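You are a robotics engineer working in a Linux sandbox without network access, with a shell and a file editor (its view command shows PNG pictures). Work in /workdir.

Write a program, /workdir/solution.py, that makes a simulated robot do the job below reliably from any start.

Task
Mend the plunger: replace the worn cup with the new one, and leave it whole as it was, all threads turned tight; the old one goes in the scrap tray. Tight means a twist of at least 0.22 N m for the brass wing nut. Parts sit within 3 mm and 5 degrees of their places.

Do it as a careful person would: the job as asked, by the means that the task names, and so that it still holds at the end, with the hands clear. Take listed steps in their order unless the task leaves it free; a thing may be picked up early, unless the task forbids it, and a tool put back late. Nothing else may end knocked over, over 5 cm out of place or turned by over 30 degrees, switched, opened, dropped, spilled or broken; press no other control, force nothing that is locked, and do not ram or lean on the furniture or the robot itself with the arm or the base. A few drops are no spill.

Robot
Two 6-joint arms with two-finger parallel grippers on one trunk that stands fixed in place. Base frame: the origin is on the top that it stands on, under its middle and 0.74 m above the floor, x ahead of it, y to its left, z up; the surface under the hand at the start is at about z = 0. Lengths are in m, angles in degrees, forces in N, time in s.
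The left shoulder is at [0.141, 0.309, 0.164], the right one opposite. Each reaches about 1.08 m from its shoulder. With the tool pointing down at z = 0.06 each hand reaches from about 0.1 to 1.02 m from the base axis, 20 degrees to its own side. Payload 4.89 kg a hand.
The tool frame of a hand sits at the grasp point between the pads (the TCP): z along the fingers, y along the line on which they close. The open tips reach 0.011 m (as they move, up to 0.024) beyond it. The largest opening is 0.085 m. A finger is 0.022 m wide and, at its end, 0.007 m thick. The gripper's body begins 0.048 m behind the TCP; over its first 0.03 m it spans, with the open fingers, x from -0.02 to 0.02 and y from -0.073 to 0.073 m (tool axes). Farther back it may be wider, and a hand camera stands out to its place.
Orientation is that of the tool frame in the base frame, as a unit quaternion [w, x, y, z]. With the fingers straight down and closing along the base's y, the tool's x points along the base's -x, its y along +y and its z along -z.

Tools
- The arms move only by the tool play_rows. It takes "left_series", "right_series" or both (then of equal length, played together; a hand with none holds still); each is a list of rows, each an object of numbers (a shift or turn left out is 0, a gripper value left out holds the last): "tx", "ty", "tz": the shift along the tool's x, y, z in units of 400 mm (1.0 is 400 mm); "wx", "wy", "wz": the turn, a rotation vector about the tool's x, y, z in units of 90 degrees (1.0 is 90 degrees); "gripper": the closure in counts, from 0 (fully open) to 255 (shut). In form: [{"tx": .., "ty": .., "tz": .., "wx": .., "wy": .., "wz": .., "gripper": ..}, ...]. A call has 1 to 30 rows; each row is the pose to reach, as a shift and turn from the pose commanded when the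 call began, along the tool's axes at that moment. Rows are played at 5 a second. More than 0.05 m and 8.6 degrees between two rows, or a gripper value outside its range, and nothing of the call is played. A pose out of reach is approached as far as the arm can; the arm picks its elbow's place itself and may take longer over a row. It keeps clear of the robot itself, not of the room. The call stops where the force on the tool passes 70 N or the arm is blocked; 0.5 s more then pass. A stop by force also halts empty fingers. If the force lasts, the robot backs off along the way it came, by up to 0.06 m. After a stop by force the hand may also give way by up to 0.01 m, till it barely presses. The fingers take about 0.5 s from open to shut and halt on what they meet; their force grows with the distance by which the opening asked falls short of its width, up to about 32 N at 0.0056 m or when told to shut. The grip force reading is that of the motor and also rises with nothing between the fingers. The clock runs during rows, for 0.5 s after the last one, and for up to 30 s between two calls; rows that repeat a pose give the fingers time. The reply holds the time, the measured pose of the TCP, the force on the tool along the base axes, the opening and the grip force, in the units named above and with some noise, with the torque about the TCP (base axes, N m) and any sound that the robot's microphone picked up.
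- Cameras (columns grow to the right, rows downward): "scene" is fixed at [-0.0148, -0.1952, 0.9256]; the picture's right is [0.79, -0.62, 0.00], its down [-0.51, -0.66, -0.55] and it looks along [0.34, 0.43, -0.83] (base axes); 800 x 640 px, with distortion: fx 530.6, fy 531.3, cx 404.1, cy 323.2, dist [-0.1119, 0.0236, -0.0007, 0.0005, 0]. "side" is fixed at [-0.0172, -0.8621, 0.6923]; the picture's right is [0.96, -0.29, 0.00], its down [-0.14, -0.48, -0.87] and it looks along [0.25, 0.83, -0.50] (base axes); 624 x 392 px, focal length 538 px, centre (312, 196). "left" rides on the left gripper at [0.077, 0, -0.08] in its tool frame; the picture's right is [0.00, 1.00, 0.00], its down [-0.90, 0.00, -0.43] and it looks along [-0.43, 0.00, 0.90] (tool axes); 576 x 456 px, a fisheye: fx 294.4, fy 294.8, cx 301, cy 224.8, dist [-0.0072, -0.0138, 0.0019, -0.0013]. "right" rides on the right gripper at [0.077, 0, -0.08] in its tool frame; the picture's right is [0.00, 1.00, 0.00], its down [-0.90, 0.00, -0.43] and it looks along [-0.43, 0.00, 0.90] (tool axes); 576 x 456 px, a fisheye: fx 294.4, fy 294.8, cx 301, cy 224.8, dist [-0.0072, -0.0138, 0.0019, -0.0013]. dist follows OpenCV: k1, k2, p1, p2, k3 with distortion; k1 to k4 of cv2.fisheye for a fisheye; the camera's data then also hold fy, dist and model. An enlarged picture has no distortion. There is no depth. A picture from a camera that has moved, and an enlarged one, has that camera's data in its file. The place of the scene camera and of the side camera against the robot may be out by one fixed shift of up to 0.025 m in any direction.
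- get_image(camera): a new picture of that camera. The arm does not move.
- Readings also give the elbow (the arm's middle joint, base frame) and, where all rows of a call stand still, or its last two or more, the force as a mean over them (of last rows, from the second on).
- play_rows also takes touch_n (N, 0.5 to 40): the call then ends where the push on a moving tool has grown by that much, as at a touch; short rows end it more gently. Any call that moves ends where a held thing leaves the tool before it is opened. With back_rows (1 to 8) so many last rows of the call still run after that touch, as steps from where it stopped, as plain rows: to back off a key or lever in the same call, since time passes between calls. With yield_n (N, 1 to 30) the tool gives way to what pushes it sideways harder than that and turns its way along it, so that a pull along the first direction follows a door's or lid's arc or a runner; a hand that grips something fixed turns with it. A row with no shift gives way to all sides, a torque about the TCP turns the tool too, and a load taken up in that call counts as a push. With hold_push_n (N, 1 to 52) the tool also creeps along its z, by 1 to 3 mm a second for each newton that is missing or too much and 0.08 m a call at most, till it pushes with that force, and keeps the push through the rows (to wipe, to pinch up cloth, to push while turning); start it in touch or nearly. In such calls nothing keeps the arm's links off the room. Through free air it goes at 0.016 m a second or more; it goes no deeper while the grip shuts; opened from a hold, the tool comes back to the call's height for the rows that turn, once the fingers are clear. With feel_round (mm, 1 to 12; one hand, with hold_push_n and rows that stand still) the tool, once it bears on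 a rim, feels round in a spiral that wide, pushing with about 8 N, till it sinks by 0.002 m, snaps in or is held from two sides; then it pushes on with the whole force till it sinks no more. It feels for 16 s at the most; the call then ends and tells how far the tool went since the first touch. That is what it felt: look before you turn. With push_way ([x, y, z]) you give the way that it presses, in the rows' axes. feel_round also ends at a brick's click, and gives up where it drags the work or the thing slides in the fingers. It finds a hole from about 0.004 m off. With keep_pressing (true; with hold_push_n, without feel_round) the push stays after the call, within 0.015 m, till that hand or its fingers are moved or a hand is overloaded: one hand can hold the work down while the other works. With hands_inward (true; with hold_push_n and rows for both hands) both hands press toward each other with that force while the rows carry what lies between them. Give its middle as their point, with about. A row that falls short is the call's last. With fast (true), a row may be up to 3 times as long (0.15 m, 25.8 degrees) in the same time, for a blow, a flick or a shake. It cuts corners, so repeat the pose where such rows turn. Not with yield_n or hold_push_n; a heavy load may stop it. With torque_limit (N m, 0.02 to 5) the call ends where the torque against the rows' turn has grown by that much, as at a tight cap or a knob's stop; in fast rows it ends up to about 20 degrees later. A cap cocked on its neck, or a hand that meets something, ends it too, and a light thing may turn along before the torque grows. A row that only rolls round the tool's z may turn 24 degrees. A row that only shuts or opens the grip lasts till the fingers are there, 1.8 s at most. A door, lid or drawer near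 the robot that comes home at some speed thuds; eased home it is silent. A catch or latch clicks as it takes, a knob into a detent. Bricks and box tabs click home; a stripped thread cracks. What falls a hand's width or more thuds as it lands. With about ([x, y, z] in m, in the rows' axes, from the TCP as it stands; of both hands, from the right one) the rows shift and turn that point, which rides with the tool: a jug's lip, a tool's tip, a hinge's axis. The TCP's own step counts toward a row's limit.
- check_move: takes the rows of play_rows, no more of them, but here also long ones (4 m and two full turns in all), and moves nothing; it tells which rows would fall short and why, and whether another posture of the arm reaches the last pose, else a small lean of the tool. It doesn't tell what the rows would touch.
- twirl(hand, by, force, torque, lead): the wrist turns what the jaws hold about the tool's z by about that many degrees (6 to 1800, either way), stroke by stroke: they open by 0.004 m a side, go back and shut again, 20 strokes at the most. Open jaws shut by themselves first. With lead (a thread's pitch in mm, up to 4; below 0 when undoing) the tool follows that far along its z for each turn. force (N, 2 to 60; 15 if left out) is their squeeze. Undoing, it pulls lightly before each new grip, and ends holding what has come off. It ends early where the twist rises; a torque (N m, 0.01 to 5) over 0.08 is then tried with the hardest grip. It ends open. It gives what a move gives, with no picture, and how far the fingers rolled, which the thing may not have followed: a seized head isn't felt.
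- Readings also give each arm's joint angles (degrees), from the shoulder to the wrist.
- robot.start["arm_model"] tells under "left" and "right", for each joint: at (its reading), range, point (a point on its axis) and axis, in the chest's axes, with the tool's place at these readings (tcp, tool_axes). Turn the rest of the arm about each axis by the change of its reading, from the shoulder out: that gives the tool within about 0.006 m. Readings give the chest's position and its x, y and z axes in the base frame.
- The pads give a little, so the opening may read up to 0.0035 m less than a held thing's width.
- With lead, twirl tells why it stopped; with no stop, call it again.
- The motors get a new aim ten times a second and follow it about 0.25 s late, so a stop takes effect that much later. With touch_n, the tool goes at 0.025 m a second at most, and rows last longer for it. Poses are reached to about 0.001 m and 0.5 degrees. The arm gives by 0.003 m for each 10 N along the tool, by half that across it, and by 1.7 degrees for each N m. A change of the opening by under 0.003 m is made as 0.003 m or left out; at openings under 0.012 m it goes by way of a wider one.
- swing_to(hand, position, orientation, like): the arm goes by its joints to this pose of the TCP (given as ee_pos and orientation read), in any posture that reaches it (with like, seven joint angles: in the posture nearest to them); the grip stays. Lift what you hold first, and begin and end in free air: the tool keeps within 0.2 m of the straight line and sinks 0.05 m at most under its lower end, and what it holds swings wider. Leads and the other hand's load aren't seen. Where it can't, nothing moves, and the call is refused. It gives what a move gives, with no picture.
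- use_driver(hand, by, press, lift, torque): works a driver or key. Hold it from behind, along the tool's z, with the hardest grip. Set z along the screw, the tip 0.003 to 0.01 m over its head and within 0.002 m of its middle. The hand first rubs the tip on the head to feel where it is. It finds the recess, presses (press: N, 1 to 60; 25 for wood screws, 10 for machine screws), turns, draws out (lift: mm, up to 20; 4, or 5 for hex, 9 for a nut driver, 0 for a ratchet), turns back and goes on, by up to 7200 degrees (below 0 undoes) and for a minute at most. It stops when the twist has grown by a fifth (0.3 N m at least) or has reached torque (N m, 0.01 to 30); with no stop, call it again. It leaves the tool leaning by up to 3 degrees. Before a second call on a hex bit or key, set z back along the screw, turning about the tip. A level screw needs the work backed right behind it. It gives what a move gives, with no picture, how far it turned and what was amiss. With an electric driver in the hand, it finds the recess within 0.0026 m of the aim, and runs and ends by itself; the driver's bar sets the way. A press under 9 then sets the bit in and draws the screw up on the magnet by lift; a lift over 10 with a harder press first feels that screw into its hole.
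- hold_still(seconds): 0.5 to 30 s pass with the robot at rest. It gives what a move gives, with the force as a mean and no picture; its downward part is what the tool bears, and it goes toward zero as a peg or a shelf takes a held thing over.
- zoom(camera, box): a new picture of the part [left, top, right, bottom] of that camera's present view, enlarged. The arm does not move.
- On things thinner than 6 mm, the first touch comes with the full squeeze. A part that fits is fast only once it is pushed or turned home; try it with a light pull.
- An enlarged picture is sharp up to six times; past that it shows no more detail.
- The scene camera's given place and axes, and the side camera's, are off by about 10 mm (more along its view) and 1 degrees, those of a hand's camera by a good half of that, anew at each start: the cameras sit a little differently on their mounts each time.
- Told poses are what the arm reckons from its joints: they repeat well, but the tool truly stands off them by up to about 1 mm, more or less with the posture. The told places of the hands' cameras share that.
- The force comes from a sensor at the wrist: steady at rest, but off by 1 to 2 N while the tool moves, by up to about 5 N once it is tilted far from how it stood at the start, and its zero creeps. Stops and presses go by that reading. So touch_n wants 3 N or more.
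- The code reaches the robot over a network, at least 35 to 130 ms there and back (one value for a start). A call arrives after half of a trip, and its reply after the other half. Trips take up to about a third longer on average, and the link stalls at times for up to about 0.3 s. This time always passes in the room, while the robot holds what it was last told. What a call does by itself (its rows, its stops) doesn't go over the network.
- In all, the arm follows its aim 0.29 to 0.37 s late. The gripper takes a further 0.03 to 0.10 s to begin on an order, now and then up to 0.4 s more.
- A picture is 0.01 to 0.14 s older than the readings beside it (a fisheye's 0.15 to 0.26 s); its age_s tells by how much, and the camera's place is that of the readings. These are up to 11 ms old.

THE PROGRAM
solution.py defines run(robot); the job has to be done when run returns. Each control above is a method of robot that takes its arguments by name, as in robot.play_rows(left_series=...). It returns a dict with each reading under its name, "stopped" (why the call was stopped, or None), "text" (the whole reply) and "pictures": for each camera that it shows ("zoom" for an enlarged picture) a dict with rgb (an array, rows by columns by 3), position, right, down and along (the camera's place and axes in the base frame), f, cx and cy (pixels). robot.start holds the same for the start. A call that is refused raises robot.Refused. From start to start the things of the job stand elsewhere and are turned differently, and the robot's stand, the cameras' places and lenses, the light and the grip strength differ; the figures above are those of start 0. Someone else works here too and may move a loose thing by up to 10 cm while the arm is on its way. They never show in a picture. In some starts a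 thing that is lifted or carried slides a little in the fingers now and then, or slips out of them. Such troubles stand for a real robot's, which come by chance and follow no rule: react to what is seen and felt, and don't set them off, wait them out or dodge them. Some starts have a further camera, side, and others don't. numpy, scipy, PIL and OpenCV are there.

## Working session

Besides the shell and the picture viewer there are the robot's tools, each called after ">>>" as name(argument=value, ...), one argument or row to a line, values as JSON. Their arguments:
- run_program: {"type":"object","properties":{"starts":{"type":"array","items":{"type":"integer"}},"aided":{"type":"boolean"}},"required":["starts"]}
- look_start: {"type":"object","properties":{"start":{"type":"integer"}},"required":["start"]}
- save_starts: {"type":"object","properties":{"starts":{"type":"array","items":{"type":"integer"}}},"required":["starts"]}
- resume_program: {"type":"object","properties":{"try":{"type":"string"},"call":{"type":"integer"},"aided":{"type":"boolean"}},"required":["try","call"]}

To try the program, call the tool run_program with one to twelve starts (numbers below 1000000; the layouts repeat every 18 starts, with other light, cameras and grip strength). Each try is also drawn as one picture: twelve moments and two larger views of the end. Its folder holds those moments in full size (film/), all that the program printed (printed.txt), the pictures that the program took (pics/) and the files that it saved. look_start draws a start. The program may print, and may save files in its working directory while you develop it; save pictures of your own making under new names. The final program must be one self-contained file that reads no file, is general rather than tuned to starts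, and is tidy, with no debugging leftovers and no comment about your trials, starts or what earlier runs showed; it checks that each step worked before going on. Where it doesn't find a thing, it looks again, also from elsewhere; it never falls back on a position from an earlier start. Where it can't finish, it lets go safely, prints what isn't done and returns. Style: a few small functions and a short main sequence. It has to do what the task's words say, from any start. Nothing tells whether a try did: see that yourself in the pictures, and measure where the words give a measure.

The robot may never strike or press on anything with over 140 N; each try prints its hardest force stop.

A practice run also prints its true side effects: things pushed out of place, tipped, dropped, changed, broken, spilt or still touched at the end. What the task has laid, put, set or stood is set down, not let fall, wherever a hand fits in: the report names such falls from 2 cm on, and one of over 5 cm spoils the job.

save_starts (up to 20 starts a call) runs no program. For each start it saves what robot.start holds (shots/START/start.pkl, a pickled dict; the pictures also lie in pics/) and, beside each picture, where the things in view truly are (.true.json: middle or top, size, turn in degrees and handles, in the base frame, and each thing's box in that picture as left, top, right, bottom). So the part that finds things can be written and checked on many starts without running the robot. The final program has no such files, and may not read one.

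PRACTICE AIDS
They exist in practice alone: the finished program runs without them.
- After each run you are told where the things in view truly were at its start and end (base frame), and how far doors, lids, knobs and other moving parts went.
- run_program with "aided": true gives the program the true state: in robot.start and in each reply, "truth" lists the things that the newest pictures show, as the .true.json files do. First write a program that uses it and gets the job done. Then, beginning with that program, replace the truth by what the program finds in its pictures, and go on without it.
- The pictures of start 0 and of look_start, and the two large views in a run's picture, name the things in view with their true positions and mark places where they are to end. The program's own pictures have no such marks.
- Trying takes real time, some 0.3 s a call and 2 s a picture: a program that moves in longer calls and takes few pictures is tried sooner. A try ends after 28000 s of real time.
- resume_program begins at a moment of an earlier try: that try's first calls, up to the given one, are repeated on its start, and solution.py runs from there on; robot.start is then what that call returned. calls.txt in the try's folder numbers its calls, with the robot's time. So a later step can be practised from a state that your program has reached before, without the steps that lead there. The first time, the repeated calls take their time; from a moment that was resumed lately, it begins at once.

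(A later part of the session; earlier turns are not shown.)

```bash
cd /workdir && ls && ls dev runs | head -100 && wc -l dev/core.py && sed -n 1,330p dev/core.py
```

```text
__pycache__
dev
pics
runs
shots
solution.py
start0
dev:
core.py
core_v1.py
dbg.py
fits.py
lg.sh
mk.sh
mont.py
mot.py
mounts.pkl
pp.sh
solution_010.py
t1.py
t2.py
t3.py
t4.py
t5.py
vis.py
x_tight.py
x_turn.py

runs:
002_start8
003_start4
004_start8
005_start8
006_start8
007_start19
007_start21
007_start23
007_start24
007_start27
007_start29
007_start31
007_start32
007_start34
007_start35
007_start40
007_start54
008_start40
009_start4
010_start100
010_start101
010_start102
010_start103
010_start104
010_start105
011_start100
012_start106
012_start107
012_start108
012_start109
012_start110
012_start111
012_start112
012_start113
012_start114
012_start115
012_start116
012_start117
013_start118
013_start119
013_start120
013_start125
931 dev/core.py
"""Mend the pump plunger: take it apart, scrap the worn cup and build it up with the new one.

The right arm does the work and looks with its hand camera; the left arm is parked aside.
Lengths are in m, angles in degrees. A pose is (x, y, z, yaw, lean): the TCP, the heading of
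the tool's x and the lean about its y. A part's foot is the middle of its underside.
"""
from collections import namedtuple
from itertools import chain, combinations, product

import cv2
import numpy as np
from scipy.optimize import least_squares, minimize
from scipy.spatial import cKDTree
from scipy.spatial.transform import Rotation

# edges: circles seen from above, as (radius, height over the foot); width: between the jaws;
# shut: the opening asked to hold it; tips: the fingertips over the foot; seat: the height of
# its foot on the stem; oval: the share by which it is squashed.
Part = namedtuple("Part", "name colour edges radius height width shut tips seat oval", defaults=[0])
WORN_CUP = Part("worn cup", "dark", ((0.0285, 0.017), (0.01025, 0.004), (0.02545, 0.017)),
                radius=0.0285, height=0.017, width=0.057, shut=0.05, tips=0.0022, seat=0.066)
NEW_CUP = WORN_CUP._replace(name="new cup", colour="tan")
FOLLOWER = Part("follower", "brass", ((0.017, 0.028), (0.01025, 0.028), (0.0225, 0.0065)),
                radius=0.0225, height=0.028, width=0.034, shut=0, tips=0.014, seat=0.07)
RING = Part("valve ring", "red", ((0.025, 0.012), (0.01025, 0.012)),
            radius=0.025, height=0.012, width=0.05, shut=0.045, tips=0.0017, seat=0.098)
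NUT = Part("wing nut", "brass", ((0.016, 0.014), (0.0065, 0.014)),
           radius=0.027, height=0.026, width=0.03, shut=0, tips=0.003, seat=0.11)
HELD_RING = RING._replace(oval=0.03)
NUT_ON_STEM = NUT._replace(edges=NUT.edges + ((0.0052, 0.014), (0.025, 0)))

STEM_TOP, PITCH = 0.124, 0.00175
TIGHT = 0.35  # N m: the 0.22 that is asked for, and a margin for the sensor
WING_ASKEW = 22.5  # the jaws meet flats of the nut's hub at this angle to its wings
TRAY_SIZE, TRAY_RIM, TRAY_FLOOR = np.array([0.11, 0.15]), 0.03, 0.004
LEAFLET_WIDTH, LEAFLET_HEIGHT, LEAFLET_SLOPE = 0.42, 0.265, np.tan(np.radians(30))
HUES = {"red": (-20, 14), "tan": (14, 32), "brass": (32, 62), "blue": (195, 245)}

TRAVEL = 0.2  # at this height the hand and its load pass over the plunger
YAWS, LEANS = np.arange(105, 376, 15), (0, 15, -15, 30, -30, 45)
LOOKOUTS = np.array([(0.19, -0.04, 0.36, 180, 0), (0.19, 0.08, 0.36, 180, 0),
                     (0.19, 0.20, 0.36, 180, 0), (0.16, 0.18, 0.33, 330, 0),
                     (0.22, -0.08, 0.33, 330, 0), (0.34, -0.05, 0.38, 220, 0)])
# The low and high corners of boxes round tips, fingers, body, flange and camera (tool axes, y > 0).
HAND = np.array([[(-0.011, 0, -0.015), (0.011, 0.008, 0.022)],
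                 [(-0.014, 0, -0.04), (0.014, 0.022, -0.008)],
                 [(-0.02, 0, -0.08), (0.02, 0.073, -0.035)],
                 [(-0.04, 0, -0.25), (0.04, 0.06, -0.075)],
                 [(0.03, 0, -0.115), (0.105, 0.025, -0.06)]])
UP, FLAT, NOTHING = np.array([0, 0, 1.0]), np.array([1, 1, 0.0]), np.zeros((0, 3))


class Setback(Exception):
    """A step went wrong and may be tried again. met: where the hand met something unseen."""

    def __init__(self, what, met=NOTHING):
        super().__init__(what)
        self.met = met


def apart(a, b):
    """The distance between places, as seen from above."""
    return np.linalg.norm(np.array(a)[..., :2] - np.array(b)[..., :2], axis=-1)


def circle(radius, height, count=48):
    angles = np.linspace(0, 2 * np.pi, count, endpoint=False)
    return np.column_stack([radius * np.cos(angles), radius * np.sin(angles), [height] * count])


# ------------------------------------------------------------------------------------- moving

def tool_axes(yaw, lean=0):
    return Rotation.from_euler("ZXY", [yaw, 180, lean], degrees=True).as_matrix()


def heading_of(way):
    return np.degrees(np.arctan2(way[1], way[0]))


def between(start, goal, step, turn):
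    """Evenly spaced poses from start to goal, at most step and turn apart."""
    change = goal - start
    count = int(np.ceil(max(np.linalg.norm(change[:3]) / step, np.hypot(*change[3:]) / turn, 1)))
    return [start + change * (k + 1) / count for k in range(count)]


class Arm:
    """An arm with its last readings, the pose that it was last told and the part that it holds."""

    def __init__(self, robot, side):
        self.robot, self.side = robot, side
        self.base = np.array(robot.start["arm_model"][side]["point"][0][:2])
        self.pose = np.array([0, 0, 0, 180, 0.0])
        self.held, self.load = None, np.zeros(3)
        self.read(robot.start)
        self.start_from_here()

    def read(self, reply):
        self.position, self.torque, self.joints, self.gap, turn = (
            np.array(reply[f"{self.side}_{key}"])
            for key in ("ee_pos", "ft_torque", "joint angles", "gripper_width", "orientation"))
        self.axes = Rotation.from_quat(np.roll(turn, -1)).as_matrix()

    def start_from_here(self):
        """After a stop, rows count from where the tool stands."""
        yaw = heading_of(self.axes[:, 1]) + 90
        yaw += 360 * round((self.pose[3] - yaw) / 360)
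        lean = 5 * round(np.degrees(np.arcsin(self.axes[2, 0])) / 5)
        self.pose, self.told_axes = np.array([*self.position, yaw, lean]), self.axes

    @property
    def foot(self):
        """The foot of the part that was last gripped."""
        return self.position + self.axes @ self.load

    @foot.setter
    def foot(self, place):
        self.load = (place - self.position) @ self.axes

    def rows(self, poses):
        rows, turn = [], np.zeros(3)
        for pose in poses:
            shift = (pose[:3] - self.pose[:3]) @ self.told_axes / 0.4
            short = Rotation.from_matrix(self.told_axes.T @ tool_axes(*pose[3:])).as_rotvec(True)
            long = short * (1 - 360 / max(np.linalg.norm(short), 1e-9))
            turn = short if np.linalg.norm(short - turn) <= np.linalg.norm(long - turn) else long
            numbers = np.concatenate([shift, turn / 90]).tolist()
            rows.append(dict(zip(("tx", "ty", "tz", "wx", "wy", "wz"), numbers)))
        return rows

    def play(self, rows, goal, **options):
        """Play rows that end at goal. Returns whether they were cut short."""
        reply = self.robot.play_rows(**{f"{self.side}_series": rows}, **options)
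        halted = bool(reply["stopped"]) or "out of reach" in reply["text"]
        self.read(reply)
        if halted:
            self.pose = (self.pose + goal) / 2
            self.start_from_here()
        else:
            self.pose, self.told_axes = goal, tool_axes(*goal[3:])
        if self.held and (self.gap < self.held.shut + 0.001 or "left the tool" in reply["text"]):
            part, self.held = self.held, None
            raise Setback(f"the {part.name} slipped out of the fingers")
        return halted

    def play_poses(self, poses, most, **options):
        stretches = (poses[first:first + most] for first in range(0, len(poses), most))
        return any(self.play(self.rows(some), some[-1], **options) for some in stretches)

    def move(self, goal):
        """Go straight through free air and come to rest."""
        poses = between(self.pose, np.array(goal, float), 0.045, 8)
        if self.play_poses(poses + poses[-1:] * 2, 20):
            raise Setback("the arm was held up on its way")

    def shift(self, by):
        self.move(self.pose + [*by, 0, 0])

    def rise(self, z=TRAVEL):
        if self.pose[2] < z - 0.001:
            self.shift(UP * (z - self.pose[2]))

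    def feel(self, by, touch=4):
        """Go slowly by that shift. Returns whether a touch ended the move."""
        poses = between(self.pose, self.pose + [*by, 0, 0], 0.005, 8)
        return self.play_poses(poses, 30, touch_n=touch)

    def roll(self, by, lead=0, rate=22.5, **options):
        """Turn an upright tool, rising by lead in a full turn. Returns whether it was stopped."""
        count, rise = int(np.ceil(abs(by) / rate)), lead * by / 360
        rows = [dict(wz=-by * k / count / 90, tz=-rise * k / count / 0.4)
                for k in range(1, count + 1)]
        return self.play(rows, self.pose + [0, 0, rise, by, 0], **options)

    def grip(self, gap):
        row = dict(self.rows([self.pose])[0], gripper=255 * (1 - gap / 0.085))
        return self.play([row], self.pose)

    def release(self, gap):
        self.held = None
        self.grip(gap)

    def route(self, goal, least_x):
        """Corners of a way to goal: up, across and down. The hand turns where it has more room."""
        corners = np.array([self.pose] * 3 + [goal] * 3, float)
        corners[:-1, 2] = max(TRAVEL, self.pose[2], goal[2])
        corners[1:4, 0] = np.maximum(corners[1:4, 0], least_x)
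        first, last = (apart(corners[k], [(0, 0), self.base * [1, -1]]).min() for k in (1, 3))
        turning = slice(3, 5) if first >= last else slice(0, 3)
        corners[2, turning] = corners[3, turning]
        return corners

    def reaches(self, corners):
        legs = zip([self.pose, *corners], corners)
        poses = [pose for start, end in legs for pose in between(start, end, 0.5, 45)]
        reply = self.robot.check_move(**{f"{self.side}_series": self.rows(poses)})
        return "every row is in reach" in reply["text"]

    def travel(self, goal, above=0):
        """Go to so far above goal, straight or out round the mast. Returns whether it could."""
        routes = (self.route(goal, least_x) for least_x in (-1, 0.2))
        corners = next((route for route in routes if self.reaches(route)), None)
        if corners is None:
            return False
        corners[-1, 2] += above
        for corner in corners:
            if abs(corner[3] - self.pose[3]) > 20 and corner[4] == self.pose[4] == 0:
                self.roll(corner[3] - self.pose[3])
            if np.abs(corner - self.pose).max() > 0.0005:
                self.move(corner)
        return True

    def wrist(self, pose):
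        """The middles of the wrist's housings at a pose."""
        along = tool_axes(*pose[3:])[:, 2]
        middle = pose[:3] - 0.242 * along
        aside = np.degrees(np.arcsin(min(1, 0.134 / apart(middle, self.base))))
        right = tool_axes(heading_of(middle[:2] - self.base) - aside)[:, 1]
        out = np.cross(right, along)
        joint = middle - 0.1 * out / np.linalg.norm(out)
        return np.array([middle, joint, joint + 0.065 * right, joint + 0.13 * right])

    def clearance(self, pose, gap, obstacles):
        """The least distance from points to the hand and the wrist, or from wrist to table."""
        boxes = HAND.copy()
        boxes[:2, 1, 1] += gap / 2
        points = (obstacles[:, None] - pose[:3]) @ tool_axes(*pose[3:])
        points[..., 1] = np.abs(points[..., 1])
        to_hand = np.linalg.norm(points - np.clip(points, boxes[:, 0], boxes[:, 1]), axis=2)
        wrist = self.wrist(pose)
        to_wrist = np.linalg.norm(obstacles[:, None] - wrist, axis=2)
        return min(to_hand.min(), to_wrist.min() - 0.06, wrist[:, 2].min() - 0.07)


# ------------------------------------------------------------------------------------- seeing

Blob = namedtuple("Blob", "middle area points")


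def sample(image, pixels):
    values = cv2.remap(image, np.float32(pixels), None, cv2.INTER_LINEAR)
    return values.reshape(*pixels.shape[:2], -1)


def table_grey(picture):
    rgb = picture["rgb"].reshape(-1, 3) + 8.0
    return np.median(rgb[rgb.min(1) > 70], axis=0)


class View:
    """A picture and its camera.

    mount: the camera's true shift and turn from its told place; grey: the table's colour in it.
    """

    def __init__(self, picture, mount, grey=None):
        told = np.column_stack([picture[key] for key in ("right", "down", "along")])
        self.picture, self.grey = picture, grey
        self.axes = told @ Rotation.from_rotvec(mount[3:]).as_matrix()
        self.place = picture["position"] + told @ mount[:3]
        self.focal = np.array([picture["f"], picture.get("fy", picture["f"])])
        self.centre = np.array([picture["cx"], picture["cy"]])
        self.fisheye = [*picture["dist"][::-1], 1] if picture.get("model") == "fisheye" else None

    def pixels(self, points):
        seen = (points - self.place) @ self.axes
        if self.fisheye is None:
            return seen[..., :2] / seen[..., 2:] * self.focal + self.centre
        off = np.linalg.norm(seen[..., :2], axis=-1, keepdims=True) + 1e-9
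        angle = np.arctan2(off, seen[..., 2:])
        bent = angle * np.polyval(self.fisheye, angle ** 2)
        return seen[..., :2] / off * bent * self.focal + self.centre

    def rays(self, pixels):
        """Directions in which pixels of the fisheye look."""
        flat = (np.reshape(pixels, (-1, 2)) - self.centre) / self.focal
        angle = off = np.linalg.norm(flat, axis=1, keepdims=True) + 1e-9
        for _ in range(6):
            angle = off / np.polyval(self.fisheye, angle ** 2)
        return np.hstack([flat / off * np.sin(angle), np.cos(angle)]) @ self.axes.T

    def shows(self, colour, points):
        """For a grid of points, how far the picture has that colour at each (0 to 1)."""
        rgb = (cv2.GaussianBlur(np.float32(self.picture["rgb"]), (0, 0), 0.8) + 8) / self.grey
        hue, saturation, value = cv2.split(cv2.cvtColor(np.float32(rgb), cv2.COLOR_RGB2HSV))
        if colour == "dark":
            mask = (value < 0.6) & (saturation < 0.4)
        else:
            low, high = HUES[colour]
            mask = ((hue - low) % 360 < high - low) & (saturation > 0.35)
        return sample(np.float32(mask), self.pixels(points))[..., 0]

    def blobs(self, colour, z, cell=0.002):
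        """Patches of a colour, as they would lie over the table at height z."""
        x, y = np.mgrid[-0.16:0.6:cell, -0.4:0.5:cell]
        plane = np.dstack([x, y, np.full_like(x, z)])
        found = np.uint8(self.shows(colour, plane) > 0.5)
        found = cv2.morphologyEx(found, cv2.MORPH_OPEN, np.ones((3, 3), np.uint8))
        count, labels = cv2.connectedComponents(found)
        patches = (plane[labels == k] for k in range(1, count))
        return [Blob(p.mean(0), len(p) * cell ** 2, p) for p in patches if len(p) > 40]


def edge_meter(view, part, blur):
    """Gives a function that tells, for feet of the part, how clearly each edge point shows."""
    smooth = cv2.GaussianBlur(np.log(np.float32(view.picture["rgb"]) + 30), (0, 0), blur)
    slopes = np.array([cv2.Sobel(smooth, -1, 1, 0), cv2.Sobel(smooth, -1, 0, 1)])
    slopes /= 2.5 * np.median(np.sqrt((slopes ** 2).sum((0, 3))))
    points = np.vstack([circle(*edge) for edge in part.edges])
    points -= part.oval * np.outer(points @ view.axes[:, 0], view.axes[:, 0])
    onward = points + 0.01 * np.cross(UP, points)

    def meter(feet):
        pixels = view.pixels(feet[:, None] + points)
        way = view.pixels(feet[:, None] + onward) - pixels
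        way /= np.linalg.norm(way, axis=2, keepdims=True)
        du, dv = sample(slopes[0], pixels), sample(slopes[1], pixels)
        across = ((du * way[..., 1:] - dv * way[..., :1]) ** 2).sum(2)
        along = ((du * way[..., :1] + dv * way[..., 1:]) ** 2).sum(2)
        return np.log((1 + across) / (1 + 4 * along))
    return meter


def fit_edges(view, part, guess, reach, depth):
    """The foot of the upright part within reach and depth of guess; None if it doesn't show."""
    ray = (guess - view.place) / (guess - view.place)[2]
    aside, deeper = np.arange(-reach, reach, 0.0008), np.arange(-depth, depth + 1e-6, 0.003)
    feet = np.array([guess + (x, y, 0) + d * ray for x, y, d in product(aside, aside, deeper)])
    rough, fine = edge_meter(view, part, 2.5), edge_meter(view, part, 1.3)
```

```bash
cd /workdir && sed -n 330,660p dev/core.py
```

```text
    rough, fine = edge_meter(view, part, 2.5), edge_meter(view, part, 1.3)
    scores = np.concatenate([rough(some).mean(1) for some in np.array_split(feet, 20)])
    simplex = feet[scores.argmax()] + np.vstack([np.zeros(3), 0.0005 * np.eye(3)])
    foot = minimize(lambda foot: -fine(foot[None]).mean(), simplex[0], method="Nelder-Mead",
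                    options=dict(initial_simplex=simplex, xatol=1e-5, fatol=1e-3)).x
    shown = (fine(foot[None]) > 1).reshape(len(part.edges), -1).mean(1)
    return foot if shown.min() > 0.22 and shown.mean() > 0.52 else None


def wing_heading(view, foot):
    """The direction of the nut's wings."""
    ridge = (0.019, 0.017), (0.021, 0.019), (0.023, 0.021), (0.025, 0.024)
    wings = np.stack([circle(side * r, z, 180) for side in (1, -1) for r, z in ridge], axis=1)
    brass = view.shows("brass", foot + wings).mean(1)
    headings = 2 * np.flatnonzero(brass > brass.max() - 0.15)
    return np.angle(np.exp(2j * np.radians(headings)).sum(), deg=True) / 2


def far_ends(blob):
    """The two ends of a blob, along its longest way."""
    along = (blob.points - blob.middle) @ np.linalg.eigh(np.cov(blob.points.T))[1][:, -1]
    return [blob.points[way > way.max() - 0.003].mean(0) for way in (along, -along)]


def solve_mount(sights):
    """The camera's mount and the nut's foot, from sights (picture, foot in the camera's axes)."""
    def misfit(unknown):
        errors = [unknown[:3] / 0.008, unknown[3:6] / 0.01]
        for picture, seen in sights:
            view = View(picture, unknown[:6])
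            error = ([*unknown[6:], NUT.seat] - view.place) @ view.axes - seen
            errors.append((error - 0.7 * seen * (error @ seen) / (seen @ seen)) / 0.0002)
        return np.concatenate(errors)
    found = least_squares(misfit, np.zeros(8), x_scale=0.01, loss="soft_l1").x
    return found[:6], np.array([*found[6:], NUT.seat])


def raised_points(views):
    """Points above the table, triangulated from features that two views share."""
    sift = cv2.SIFT_create(contrastThreshold=0.02)
    seen = [(view, *sift.detectAndCompute(np.ascontiguousarray(view.picture["rgb"]), None))
            for view in views]
    points = [NOTHING]
    for (a, keys_a, marks_a), (b, keys_b, marks_b) in combinations(seen, 2):
        pairs = [m for m, n in cv2.BFMatcher().knnMatch(marks_a, marks_b, k=2)
                 if m.distance < 0.8 * n.distance]
        rays_a = a.rays([keys_a[m.queryIdx].pt for m in pairs])
        rays_b = b.rays([keys_b[m.trainIdx].pt for m in pairs])
        across, baseline = np.cross(rays_a, rays_b), b.place - a.place
        sine = np.linalg.norm(across, axis=1) + 1e-9
        far = (np.cross(baseline, rays_b) * across).sum(1) / sine ** 2
        good = (sine > 0.1) & (np.abs(across @ baseline) / sine < 0.004)
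        points.append((a.place + rays_a * far[:, None])[good])
    points = np.vstack(points)
    return points[(points[:, 2] > 0.015) & (points[:, 2] < LEAFLET_HEIGHT)]


def find_leaflet(views):
    """Points all over the leaflet's sloping face; none if it isn't seen."""
    points, best = raised_points(views), (20, None, None, None)
    for heading in range(-80, 81):
        back, side = tool_axes(heading).T[:2]
        lower_edge = points @ back - points[:, 2] * LEAFLET_SLOPE
        for on in np.abs(lower_edge - lower_edge[::5, None]) < 0.005:
            if on.sum() > best[0]:
                best = on.sum(), heading, lower_edge[on].mean(), points[on] @ side
    _, heading, edge, spread = best
    if heading is None:
        return NOTHING
    back, side = tool_axes(heading).T[:2]
    first, last = np.percentile(spread, [2, 98])
    ends = min(first, last - LEAFLET_WIDTH), max(last, first + LEAFLET_WIDTH)
    return np.array([(edge + z * LEAFLET_SLOPE) * back + s * side + z * UP
                     for s in np.arange(*ends, 0.01) for z in np.arange(0, LEAFLET_HEIGHT, 0.01)])


class Eye:
    """The hand camera of an arm, with the last view that it took."""

    def __init__(self, arm):
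        self.arm, self.mount = arm, np.zeros(6)
        self.first = arm.robot.start["pictures"][arm.side], arm.position, arm.axes
        self.view = View(self.first[0], self.mount, table_grey(self.first[0]))

    def wide(self):
        picture = self.arm.robot.get_image(camera=self.arm.side)["pictures"][self.arm.side]
        self.view = View(picture, self.mount, table_grey(picture))
        return self.view

    def box_round(self, points):
        """The box round points in the camera's present view; None if much of it is cut off."""
        picture, position, axes = self.first
        in_hand = (points - self.arm.position) @ self.arm.axes
        pixels = View(picture, self.mount).pixels(position + in_hand @ axes.T)
        box = np.clip([pixels.min(0), pixels.max(0)], 0, picture["rgb"].shape[1::-1]).astype(int)
        return box.ravel().tolist() if (box[1] - box[0] > 0.6 * np.ptp(pixels, 0)).all() else None

    def locate(self, part, guess, reach=0.012, depth=0.012):
        """Look closely at the part. Returns its foot, or None if it doesn't stand there."""
        box = self.box_round(guess + circle(part.radius + reach + 0.008, part.height / 2))
        if box is None:
            return None
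        picture = self.arm.robot.zoom(camera=self.arm.side, box=box)["pictures"]["zoom"]
        self.view = View(picture, self.mount, self.view.grey)
        return fit_edges(self.view, part, guess, reach, depth)


# -------------------------------------------------------------------------- what stands where

class Bench:
    """The arms, and what has been seen of the things on the table."""

    def __init__(self, robot):
        self.arm, self.idle_arm = Arm(robot, "right"), Arm(robot, "left")
        self.eye = Eye(self.arm)
        self.stem = self.tray = None
        self.leaflet = self.stand = self.tray_rim = self.met = NOTHING
        self.lying = {}

    def column(self, radius):
        """Points round the plunger, once it has been found."""
        if self.stem is None:
            return NOTHING
        return self.stem + np.vstack([circle(radius, z, 16) for z in np.arange(0.03, 0.14, 0.015)])

    def obstacles(self, part=None):
        """Points on everything but that part and the plunger."""
        parts = [foot + circle(other.radius, z, 16) for other, foot in self.lying.items()
                 for z in (0.005, other.height) if other is not part]
        return np.vstack([self.leaflet, self.stand, self.tray_rim, self.met, *parts])

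    def go_to_best(self, poses, part, above=0):
        """Go above the roomiest, most upright and nearest pose in reach; return it, or None."""
        arm, obstacles = self.arm, self.obstacles(part)
        if apart(poses[0], self.stem) > 0.03:
            obstacles = np.vstack([obstacles, self.column(WORN_CUP.radius)])
        rooms = [arm.clearance(pose, open_gap(part), obstacles) for pose in poses]
        costs = [0.0005 * abs(pose[4]) + 0.00002 * abs(pose[3] - arm.pose[3]) - min(room, 0.02)
                 for pose, room in zip(poses, rooms)]
        roomy = (poses[k] for k in np.argsort(costs) if rooms[k] > 0.002)
        return next((pose for pose in roomy if arm.travel(pose, above)), None)

    def approach(self, poses, part, above=0):
        pose = self.go_to_best(poses, part, above)
        if pose is None:
            raise Setback(f"the hand has no room or reach with the {part.name}")
        return pose

    def free_spots(self, part):
        """Three places on the table that are near the plunger and have room round them."""
        spots = self.stem + np.vstack([circle(r, 0, 24) for r in np.arange(0.11, 0.22, 0.025)])
        things = np.vstack([self.obstacles(part), self.column(WORN_CUP.radius)])
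        room = cKDTree(things[:, :2]).query(spots[:, :2])[0]
        for middle, radius in (((0, 0), 0.1), (self.idle_arm.base, 0.13), (self.tray, 0.07)):
            room = np.minimum(room, apart(spots, middle) - radius)
        return spots[np.argsort(0.15 * apart(spots, self.stem) - np.minimum(room, 0.07))[:3]]

    def views(self, place=None):
        """Wide views: from straight above a place, then from one lookout after the other."""
        if place is not None:
            poses = [np.array([*(place - 0.075 * tool_axes(yaw)[:, 0])[:2], TRAVEL + 0.02, yaw, 0])
                     for yaw in YAWS[::2]]
            if self.go_to_best(poses, WORN_CUP) is not None:
                yield self.eye.wide()
        for pose in LOOKOUTS:
            if self.arm.travel(pose):
                yield self.eye.wide()

    def patches(self, view, colour, z, areas=(0.0005, 0.005), cell=0.002):
        """Blobs of a fitting area that aren't drawings on the leaflet or parts of the plunger."""
        known = cKDTree(np.vstack([self.leaflet, self.column(0.02)]))
        depths = np.linspace(0, view.place[2] / (view.place[2] - z), 100)[:, None]
        return [blob for blob in view.blobs(colour, z, cell) if areas[0] < blob.area < areas[1]
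                and known.query(view.place + depths * (blob.middle - view.place))[0].min() > 0.009]

    def plungers(self, view):
        """Middles of brass nuts that stand over a blue stand."""
        nuts = [blob.middle for blob in self.patches(view, "brass", STEM_TOP, (0.0005, 0.002))]
        return [nut for nut in nuts
                if view.shows("blue", nut * FLAT + circle(0.035, 0.012)[None]).mean() > 0.25]

    def find_tray(self, views):
        """Take the tray's place from the first of some views that shows it whole."""
        for view in views:
            for blob in self.patches(view, "red", TRAY_RIM * 0.8, (0.008, 0.025)):
                box = cv2.minAreaRect(np.float32(blob.points[:, :2]))
                if np.abs(np.sort(box[1]) - TRAY_SIZE).max() < 0.015:
                    corners = np.column_stack([cv2.boxPoints(box), [TRAY_RIM] * 4])
                    self.tray_rim = np.vstack(np.linspace(corners, np.roll(corners, 1, axis=0), 16))
                    self.tray = np.array([*box[0], TRAY_FLOOR])
                    return
        raise Setback("the scrap tray is not to be seen")

    def in_tray(self, foot):
        rim = cv2.convexHull(np.float32(self.tray_rim[:, :2]))
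        return cv2.pointPolygonTest(rim, foot[:2].tolist(), True) > 0.01

    def on_stem(self, part):
        """The part's foot if it is the top one on the stem, else None."""
        arm = self.arm
        arm.rise()
        if apart(arm.pose, self.stem) > 0.03 or arm.pose[2] > TRAVEL + 0.03 or arm.pose[4]:
            self.approach([np.array([*self.stem[:2], TRAVEL, yaw, 0]) for yaw in YAWS], part)
        foot = self.eye.locate(part, self.stem + UP * (part.seat + 0.006), reach=0.006)
        return foot if foot is not None and apart(foot, self.stem) < 0.006 else None

    def standing(self, part, guess):
        """The part's foot if it stands upright on the table, in the tray or on the stand."""
        foot = self.eye.locate(part, guess * FLAT + UP * 0.003)
        if foot is None or (foot[2] > 0.008 and apart(foot, self.stem) > 0.07):
            return None
        self.lying[part] = foot
        return foot

    def guesses(self, view, part, last):
        """Places where the view shows the part's colour, those near its last place first."""
        others = [foot for other, foot in self.lying.items() if other is not part]
        places = [blob.middle * FLAT for blob in self.patches(view, part.colour, part.height / 2)]
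        places = [place for place in places if all(apart(place, foot) > 0.015 for foot in others)]
        return sorted(places, key=lambda place: apart(place, last))[:4]

    def on_table(self, part, last):
        """Look from here, then from elsewhere. The part's foot, or None if it lies tumbled."""
        self.lying.pop(part, None)
        strays = []
        for view in chain([self.eye.wide()], self.views(last)):
            for guess in self.guesses(view, part, last):
                if self.standing(part, guess) is not None:
                    return self.lying[part]
                strays.append(guess)
        if not strays or apart(strays, last).min() > 0.25:
            raise Setback(f"the {part.name} is not to be seen")
        self.lying[part] = strays[apart(strays, last).argmin()]
        return None

    def find(self, part):
        """The part's foot, on the stem or on the table; None if it lies tumbled."""
        last = self.lying.get(part, self.arm.position)
        foot = None if part in self.lying else self.on_stem(part)
        return self.on_table(part, last) if foot is None else foot

    def ends(self, part):
        """The two far ends of a tumbled part, as seen from above."""
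        last = self.lying[part]
        for blob in self.patches(next(self.views(last)), part.colour, 0.019, cell=0.001):
            ends = far_ends(blob)
            if apart(blob.middle, last) < 0.035 and -0.015 < apart(*ends) - 2 * part.radius < 0.008:
                return ends
        raise Setback(f"the {part.name} cannot be made out")


def calibrate(bench, foot):
    """Look at the nut from all round and from two heights, to learn the camera's mount."""
    eye, sights = bench.eye, []
    for z, yaw in ((0.22, 180), (0.22, 270), (0.22, 360), (0.16, 360), (0.16, 250), (0.16, 140)):
        if bench.arm.travel([*foot[:2], z, yaw, 0]):
            reach, depth = (0.018, 0.027) if len(sights) < 2 else (0.005, 0.006)
            seen = eye.locate(NUT_ON_STEM, foot, reach, depth)
            if seen is not None:
                sights.append((eye.view.picture, (seen - eye.view.place) @ eye.view.axes))
                eye.mount, foot = solve_mount(sights)
    if len(sights) < 4:
        raise Setback("the wing nut cannot be made out")
    bench.stem = foot * FLAT


# ----------------------------------------------------------------------------- handling parts

def open_gap(part):
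    return 2 * part.radius + 0.018


def grip_pose(part, foot, yaw, lean):
    """The pose whose fingertips close on the part."""
    reach = np.interp(part.width, [0.032, 0.050, 0.057], [0.0234, 0.0208, 0.0193])
    tips = foot + UP * (part.tips + 0.011 * abs(np.sin(np.radians(lean))))
    return np.array([*(tips - reach * tool_axes(yaw, lean)[:, 2]), yaw, lean])


def carrying(arm, foot, yaw, turn=0):
    """The pose that puts the held part's foot at a place, turned over by so much."""
    lean = arm.pose[4] + turn
    return np.array([*(foot - tool_axes(yaw, lean) @ arm.load), yaw, lean])


def fingertips(arm):
    return arm.position + [(0, side * arm.gap / 2, 0.015) for side in (1, -1)] @ arm.axes.T


def yaws_like(*yaws):
    """The yaws in the wrist's range at which the jaws close the same ways as at these."""
    alike = [yaw % 180 + half for yaw in yaws for half in (0, 180, 360)]
    return [yaw for yaw in alike if YAWS[0] - 10 < yaw < YAWS[-1] + 10]


def nut_yaws(bench, foot):
    """Yaws at which the jaws meet flats of the nut that has just been looked at."""
    wings = wing_heading(bench.eye.view, foot)
    return yaws_like(wings + WING_ASKEW, wings - WING_ASKEW)


def close_on(arm, part):
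    least = max(part.width - 0.006, part.shut + 0.001)
    if arm.grip(part.shut) or not least < arm.gap < part.width + 0.003:
        raise Setback(f"the fingers did not close on the {part.name}")


def grasp(bench, part, foot, yaws, leans=(0,)):
    """Go down round the part, looking again above it and beside it, and shut the fingers."""
    arm = bench.arm
    arm.grip(open_gap(part))
    poses = [grip_pose(part, foot, yaw, lean) for yaw in yaws for lean in leans]
    pose = bench.approach(poses, part, above=0.045)
    for _ in range(2):
        foot = bench.eye.locate(part, foot, depth=0.006)
        if foot is None:
            raise Setback(f"the {part.name} is not where it was")
        if arm.feel(grip_pose(part, foot, *pose[3:])[:3] - arm.position):
            raise Setback(f"a finger met something at the {part.name}", fingertips(arm))
    close_on(arm, part)
    arm.foot = foot


def set_down(bench, spots, turn=0):
    """Set the held part down on one of the spots, turned over by so much, and let go."""
    arm, part = bench.arm, bench.arm.held
    poses = [carrying(arm, spot, yaw, turn) for spot in spots for yaw in YAWS]
    pose = bench.approach(poses, part, above=0.04)
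    if not arm.feel(UP * -0.05, 3) or arm.position[2] > pose[2] + 0.016:
        raise Setback(f"the {part.name} found no table under it", fingertips(arm))
    bench.lying[part] = arm.foot * FLAT
```

```bash
cd /workdir && sed -n 660,1000p dev/core.py; cat dev/dbg.py dev/mk.sh dev/x_turn.py dev/lg.sh
```

```text
    bench.lying[part] = arm.foot * FLAT
    arm.release(open_gap(part))
    arm.rise()


def turn_over(bench, part):
    """Give a tumbled part a quarter turn about its longest way, or else move it to a free spot."""
    arm, ends = bench.arm, bench.ends(part)
    middle, yaws = np.mean(ends, axis=0), yaws_like(heading_of(ends[1] - ends[0]) + 90)
    arm.grip(open_gap(part))
    leaning, upright = ([np.array([*(middle - 0.008 * tool_axes(yaw, lean)[:, 2]), yaw, lean])
                         for yaw in yaws for lean in leans] for leans in ([-35], LEANS))
    pose, turn = bench.go_to_best(leaning, part, above=0.06), 90
    if pose is None:
        pose, turn = bench.approach(upright, part, above=0.06), 0
    arm.feel(UP * -0.075)
    if arm.position[2] > pose[2] + 0.012:
        raise Setback(f"a finger met something at the {part.name}", fingertips(arm))
    arm.shift(UP * 0.006)
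    arm.grip(part.shut)
    arm.held, arm.foot = part, middle
    del bench.lying[part]
    set_down(bench, bench.free_spots(part) + UP * middle[2], turn)


def set_upright(bench, part):
    """Turn a tumbled part over until it stands on its foot, and return that foot."""
    for _ in range(5):
        turn_over(bench, part)
        place = bench.lying[part]
        bench.approach([np.array([*place[:2], TRAVEL, yaw, 0]) for yaw in YAWS], part)
        for guess in bench.guesses(bench.eye.wide(), part, place)[:1]:
            bench.lying[part] = guess
            if bench.standing(part, guess) is not None:
                return bench.lying[part]
    raise Setback(f"the {part.name} will not stand upright")


def take(bench, part):
    """Get the part into the hand, from the stem or from the table, and lift it."""
    arm = bench.arm
    if arm.held is not part:
        foot = bench.find(part)
        if foot is None:
            foot = set_upright(bench, part)
        if part in bench.lying:
            grasp(bench, part, foot, nut_yaws(bench, foot) if part is NUT else YAWS, LEANS)
            del bench.lying[part]
        elif part is NUT:
            unscrew(bench)
        else:
            grasp(bench, part, foot, YAWS)
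            if arm.feel(UP * (STEM_TOP + 0.004 - foot[2]), 15):
                raise Setback(f"the {part.name} did not come off the stem")
        arm.held = part
    arm.rise()


def hold_over_stem(bench, yaws):
    """Bring the held part over the stem, going by how it is seen to sit in the fingers."""
    arm, part = bench.arm, bench.arm.held
    poses = [carrying(arm, bench.stem + UP * part.seat, yaw) for yaw in yaws]
    bench.approach(poses, part, above=STEM_TOP + 0.02 - part.seat)
    foot = bench.eye.locate(HELD_RING if part is RING else part, arm.foot)
    if foot is None:
        set_down(bench, bench.free_spots(part))
        raise Setback(f"the {part.name} sat askew in the fingers")
    arm.foot = foot
    arm.shift(bench.stem + UP * (STEM_TOP + 0.008) - foot)


# --------------------------------------------------------------------------------- the thread

def grasp_nut(bench, way):
    """Grip the nut on the stem, with room in the wrist for half a turn (way 1 undoes it)."""
    foot = bench.on_stem(NUT)
    if foot is None:
        raise Setback("the wing nut is not on the stem")
    ideal = bench.arm.pose[3] + bench.arm.joints[6] - 90 * way
    offsets = [(yaw - ideal + 90) % 180 - 90 for yaw in nut_yaws(bench, foot)]
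    grasp(bench, NUT, foot, [ideal + min(offsets, key=abs)])


def regrip(arm, way):
    arm.grip(open_gap(NUT))
    arm.roll(-180 * way)
    close_on(arm, NUT)


def thread_holds(arm):
    """Pull lightly on the nut and see whether it stays."""
    pose, height = arm.pose, arm.position[2]
    arm.shift(UP * (height + 0.0035 - pose[2]))
    if arm.position[2] > height + 0.0012:
        return False
    arm.move(pose)
    return True


def unscrew(bench):
    """Undo the nut by half turns, until it comes off in the fingers."""
    arm = bench.arm
    grasp_nut(bench, 1)
    for _ in range(20):
        if arm.roll(180, PITCH):
            raise Setback("the wing nut does not turn")
        if arm.foot[2] > STEM_TOP - 0.005 and not thread_holds(arm):
            return
        regrip(arm, 1)
    raise Setback("the wing nut does not come off")


def start_thread(bench):
    """Set the nut on the stem and give it a first half turn."""
    arm = bench.arm
    take(bench, NUT)
    if arm.pose[4]:
        set_down(bench, bench.free_spots(NUT))
        raise Setback("the wing nut has to be gripped anew, from straight above")
    hold_over_stem(bench, [330, 315, 345, 300])
    if arm.feel(UP * -0.012, 3) and arm.foot[2] > STEM_TOP + 0.003:
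        raise Setback("the wing nut missed the stem")
    arm.shift(UP * -0.0015)
    arm.roll(-180, 2 * PITCH, 12, torque_limit=0.15)
    if not thread_holds(arm):
        raise Setback("the thread did not take")
    arm.release(open_gap(NUT))


def run_down(bench):
    """Turn the nut down by half turns until it bears."""
    arm = bench.arm
    grasp_nut(bench, -1)
    for _ in range(20):
        near = arm.foot[2] < NUT.seat + 0.0025
        if arm.roll(-180, PITCH, 6 if near else 22.5, torque_limit=0.15):
            arm.grip(open_gap(NUT))
            return
        regrip(arm, -1)
    raise Setback("the wing nut does not come to bear")


# ---------------------------------------------------------------------------------- the steps

def park_idle_arm(bench):
    """Swing the left arm round its base, out of the right arm's way."""
    arm = bench.idle_arm
    arm.rise(0.45)
    heading = heading_of(arm.pose[:2] - arm.base)
    swing = np.linspace([heading, apart(arm.pose, arm.base)], [115, 0.42], 29)[1:]
    arm.play_poses([np.array([*(arm.base + radius * tool_axes(angle)[:2, 0]), arm.pose[2],
                              arm.pose[3] + angle - heading, 0]) for angle, radius in swing], 30)
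    if arm.position[1] < arm.base[1] + 0.2:
        raise Setback("the left arm is still in the way")


def survey(bench):
    """Find the leaflet and the plunger, calibrate the camera on it, then find tray and new cup."""
    bench.stem, views, nuts = None, [], []
    for view in bench.views():
        views.append(view)
        if len(views) >= 3:
            bench.leaflet = find_leaflet(views)
            nuts = [nut for seen in views for nut in bench.plungers(seen)]
            if nuts and len(bench.leaflet):
                break
    if not nuts:
        raise Setback("the plunger is not to be seen")
    calibrate(bench, np.median(nuts, axis=0) * FLAT + UP * NUT.seat)
    views = [View(view.picture, bench.eye.mount, view.grey) for view in views]
    bench.leaflet = find_leaflet(views)
    blue = np.vstack([blob.points for view in views for blob in view.blobs("blue", 0.012)])
    bench.stand = blue[apart(blue, bench.stem) < 0.08][::10]
    bench.find_tray(chain(views, bench.views()))
    bench.arm.rise()
    if bench.on_table(NEW_CUP, bench.stem) is None:
        raise Setback("the new cup cannot be made out")


def lay_aside(bench, part):
    take(bench, part)
    set_down(bench, bench.free_spots(part))


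def scrap(bench, part):
    take(bench, part)
    bench.find_tray(bench.views(bench.tray))
    set_down(bench, [bench.tray])
    bench.on_table(part, bench.lying[part])
    bench.find_tray(bench.views(bench.tray))
    if not bench.in_tray(bench.lying[part]):
        raise Setback(f"the {part.name} is not in the tray")


def put_on(bench, part):
    """Slide the part down the stem to its seat."""
    arm = bench.arm
    take(bench, part)
    hold_over_stem(bench, YAWS)
    arm.feel(UP * (part.seat - 0.004 - arm.foot[2]), 7)
    if arm.foot[2] > part.seat + 0.004:
        raise Setback(f"the {part.name} did not go down the stem")
    arm.release(open_gap(part))
    foot = bench.on_stem(part)
    if foot is None or abs(foot[2] - part.seat) > 0.003:
        raise Setback(f"the {part.name} is not on its seat")


def screw_on(bench):
    """Start the nut, unless it is well on its thread, and turn it down; undo it if it jams."""
    foot = None if bench.arm.held or NUT in bench.lying else bench.on_stem(NUT)
    if foot is None or foot[2] > STEM_TOP - 0.005:
        start_thread(bench)
    run_down(bench)
    foot = bench.on_stem(NUT)
    if foot is None or foot[2] > NUT.seat + 0.0025:
        take(bench, NUT)
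        raise Setback("the wing nut did not go all the way down")


def tighten(bench):
    """Turn the nut on in small steps until two readings in a row show it tight."""
    arm = bench.arm
    grasp_nut(bench, -1)
    arm.grip(open_gap(NUT))
    zero, twists = arm.torque[2], [0]
    close_on(arm, NUT)
    while min(twists[-2:]) < TIGHT:
        if len(twists) > 90:
            raise Setback("the wing nut does not get tight")
        arm.roll(-1 if twists[-1] > 0.1 else -2)
        twists.append(arm.torque[2] - zero)
    arm.grip(open_gap(NUT))


def stand_clear(bench):
    if bench.arm.held:
        set_down(bench, bench.free_spots(bench.arm.held))
    bench.arm.rise(0.3)


def persist(bench, aim, step, *parts):
    """Do a step; after a setback get clear and do it again. Returns whether it got done."""
    arm, bench.met = bench.arm, NOTHING
    for _ in range(8):
        try:
            if not arm.held and arm.gap < 0.06:
                arm.grip(open_gap(WORN_CUP))
            arm.rise()
            step(bench, *parts)
            return True
        except (Setback, arm.robot.Refused) as trouble:
            print(f"{aim}: {trouble}")
            bench.met = getattr(trouble, "met", NOTHING)
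    print(f"Not done: {aim}, and what comes after it.")
    return False


STEPS = [("parking the left arm", park_idle_arm),
         ("finding the things", survey),
         *((f"taking off the {part.name}", lay_aside, part) for part in (NUT, RING, FOLLOWER)),
         ("scrapping the worn cup", scrap, WORN_CUP),
         *((f"putting on the {part.name}", put_on, part) for part in (NEW_CUP, FOLLOWER, RING)),
         ("screwing on the wing nut", screw_on),
         ("tightening the wing nut", tighten)]


def run(robot):
    bench = Bench(robot)
    if all(persist(bench, *step) for step in STEPS):
        print("The plunger is mended.")
    persist(bench, "clearing the hand", stand_clear)


# ======== debug wrapper
import sys as _sys, time as _time, traceback as _tb
np.set_printoptions(precision=4, suppress=True, linewidth=250)
_LOG=open('log.txt','w'); _S={'truth':{}, 'n':0, 'clock':0}
def _log(*a):
    print(*a,file=_LOG); _LOG.flush()
_print=print
def print(*a,**k):
    if 'file' not in k: _log('##',*a); a=(f"[{_S['clock']:.0f}]",*a)
    _print(*a,**k)
_NAMES={'wing nut':'brass wing nut','follower':'brass follower','valve ring':'red valve ring'}
def _truth(name):
    t=_S['truth'].get(_NAMES.get(name,name))
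    return t
def _where():
    f=_sys._getframe(2); out=[]
    while f is not None:
        n=f.f_code.co_name
        if n in('persist','_run','run'): break
        if not n.startswith(('<','_')) and n not in('play','play_poses','go_to_best','close'): out.append(n)
        f=f.f_back
    return '/'.join(out[::-1])
class _Robot:
    def __init__(s,r): s._r=r; s.start=r.start; s.Refused=r.Refused
    def __getattr__(s,name):
        f=getattr(s._r,name)
        def call(**k):
            r=f(**k); _S['n']+=1
            if 'clock' in r: _S['clock']=r['clock']
            if 'truth' in r and name in('zoom','get_image'): _S['truth']={t['name']:t for t in r['truth']}
            if name=='check_move':
                if 'every row' not in r['text']: _log('   check:',r['text'][:150])
            elif name in('zoom','get_image'):
                _log(f"  #{_S['n']} {name} {_where()} {k.get('box','')}")
            elif 'right_ee_pos' in r:
                q=r['right_orientation']; R=Rotation.from_quat([*q[1:],q[0]]).as_matrix()
                extra=[l for l in r['text'].split('\n') if not l.startswith(('left_','right_','clock','chest','right joints','left joints','head pan','stops so far','truth'))]
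                _log(f"#{_S['n']} [{r['clock']:.1f}] {_where()} p={r['right_ee_pos']} yaw={np.degrees(np.arctan2(R[0,1],-R[1,1]))%360:.1f} lean={np.degrees(np.arcsin(R[2,0])):.1f} F={r['right_ft_force']} Tz={r['right_ft_torque'][2]} w={r['right_gripper_width']} g={r['right_gripper_force']} {' | '.join(e[:110] for e in extra)}")
            return r
        return call
_fit=fit_edges
def fit_edges(view,part,guess,reach,depth,**k):
    foot=_fit(view,part,guess,reach,depth,**k); t=_truth(part.name); s=f"   FIT {part.name} guess={guess} -> {foot}"
    if foot is not None:
        s+=f" shown={(edge_meter(view,part,1.3)(foot[None,:3])>1).reshape(len(part.edges),-1).mean(1).round(2)}"
    if t:
        tf=np.array([*t['centre'][:2],t['foot_top_z'][0]])
        s+=f" TRUE {tf} tilt={t['tilt']} yaw={t['yaw']}"
        if foot is not None: s+=f" err={((foot[:3]-tf)*1000).round(1)}"
    _log(s); return foot
_wh=wing_heading
def wing_heading(*a):
    w=_wh(*a); t=_truth('wing nut'); _log(f"   WINGS {w:.1f} true {t and t['yaw']}"); return w
_fl=find_leaflet
def find_leaflet(views):
    t0=_time.process_time(); p=_fl(views); _log('   LEAFLET',len(p),p[0] if len(p) else '',p[-27] if len(p) else '',_truth('leaflet'),round(_time.process_time()-t0,1)); return p
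_sm=solve_mount
def solve_mount(s):
    m,f=_sm(s); _log('   MOUNT',m,f); return m,f
_fe=far_ends
def far_ends(b):
    e=_fe(b); _log('   ENDS',e[0],e[1],round(float(apart(*e)),4),round(b.area,5),[(t['name'],t['centre'],t['tilt'],t['yaw']) for t in _S['truth'].values() if 'centre' in t and apart(t['centre'],b.middle)<0.04]); return e
_run=run
def run(robot):
    try: _run(_Robot(robot))
    except Exception:
        _log(_tb.format_exc()); _print(_tb.format_exc()[-700:])
cd /workdir; cat dev/core.py dev/dbg.py $@ > solution.py; python3 -m py_compile solution.py && echo built

def _tumble(bench):
    seed=int(abs(bench.stem[0]*1e5+bench.stem[1]*1e6))
    for i,part in enumerate((NEW_CUP,FOLLOWER,NUT)):
        n=(seed+i)%3+1
        for k in range(n):
            try:
                turn_over(bench,part)
                place=bench.lying[part]
                bench.approach([np.array([*place[:2], TRAVEL, yaw, 0]) for yaw in YAWS], part)
                g=bench.guesses(bench.eye.wide(), part, place)[0]; bench.lying[part]=g
                ok=bench.standing(part,g) is not None
                t=_truth(part.name)
                _log('## TUMBLE',part.name,k,'standing',ok,t['tilt'],t['centre'])
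            except Setback as e:
                _log('## TUMBLE fail',part.name,e); 
                if not bench.arm.held: bench.arm.grip(0.07)
                bench.arm.rise()
                if bench.arm.held: set_down(bench,bench.free_spots(part))
                break
STEPS.insert(6,("tumbling",_tumble))
del STEPS[-2:]
STEPS.append(("starting the nut",start_thread))
# usage: lg.sh dir t0 t1
awk -v a=$2 -v b=$3 '{ if (match($0,/^#[0-9]+ \[[0-9.]+\]/)) { s=$2; gsub(/[\[\]]/,"",s); t=s+0 } if (t>=a && t<=b) print }' $1/log.txt | grep -v "^  #" | sed -E 's/stopped in row ([0-9]+) \(right hand\):/STOP\1/; s/; the commanded.*//; s/, /,/g; s/ lean=-?0\.[0-9]//; s/^(#[0-9]+ \[[0-9.]+\]) ([a-z_]+\/)*([a-z_]+\/[a-z_]+) /\1 \3 /' | cut -c1-${4:-170}
```

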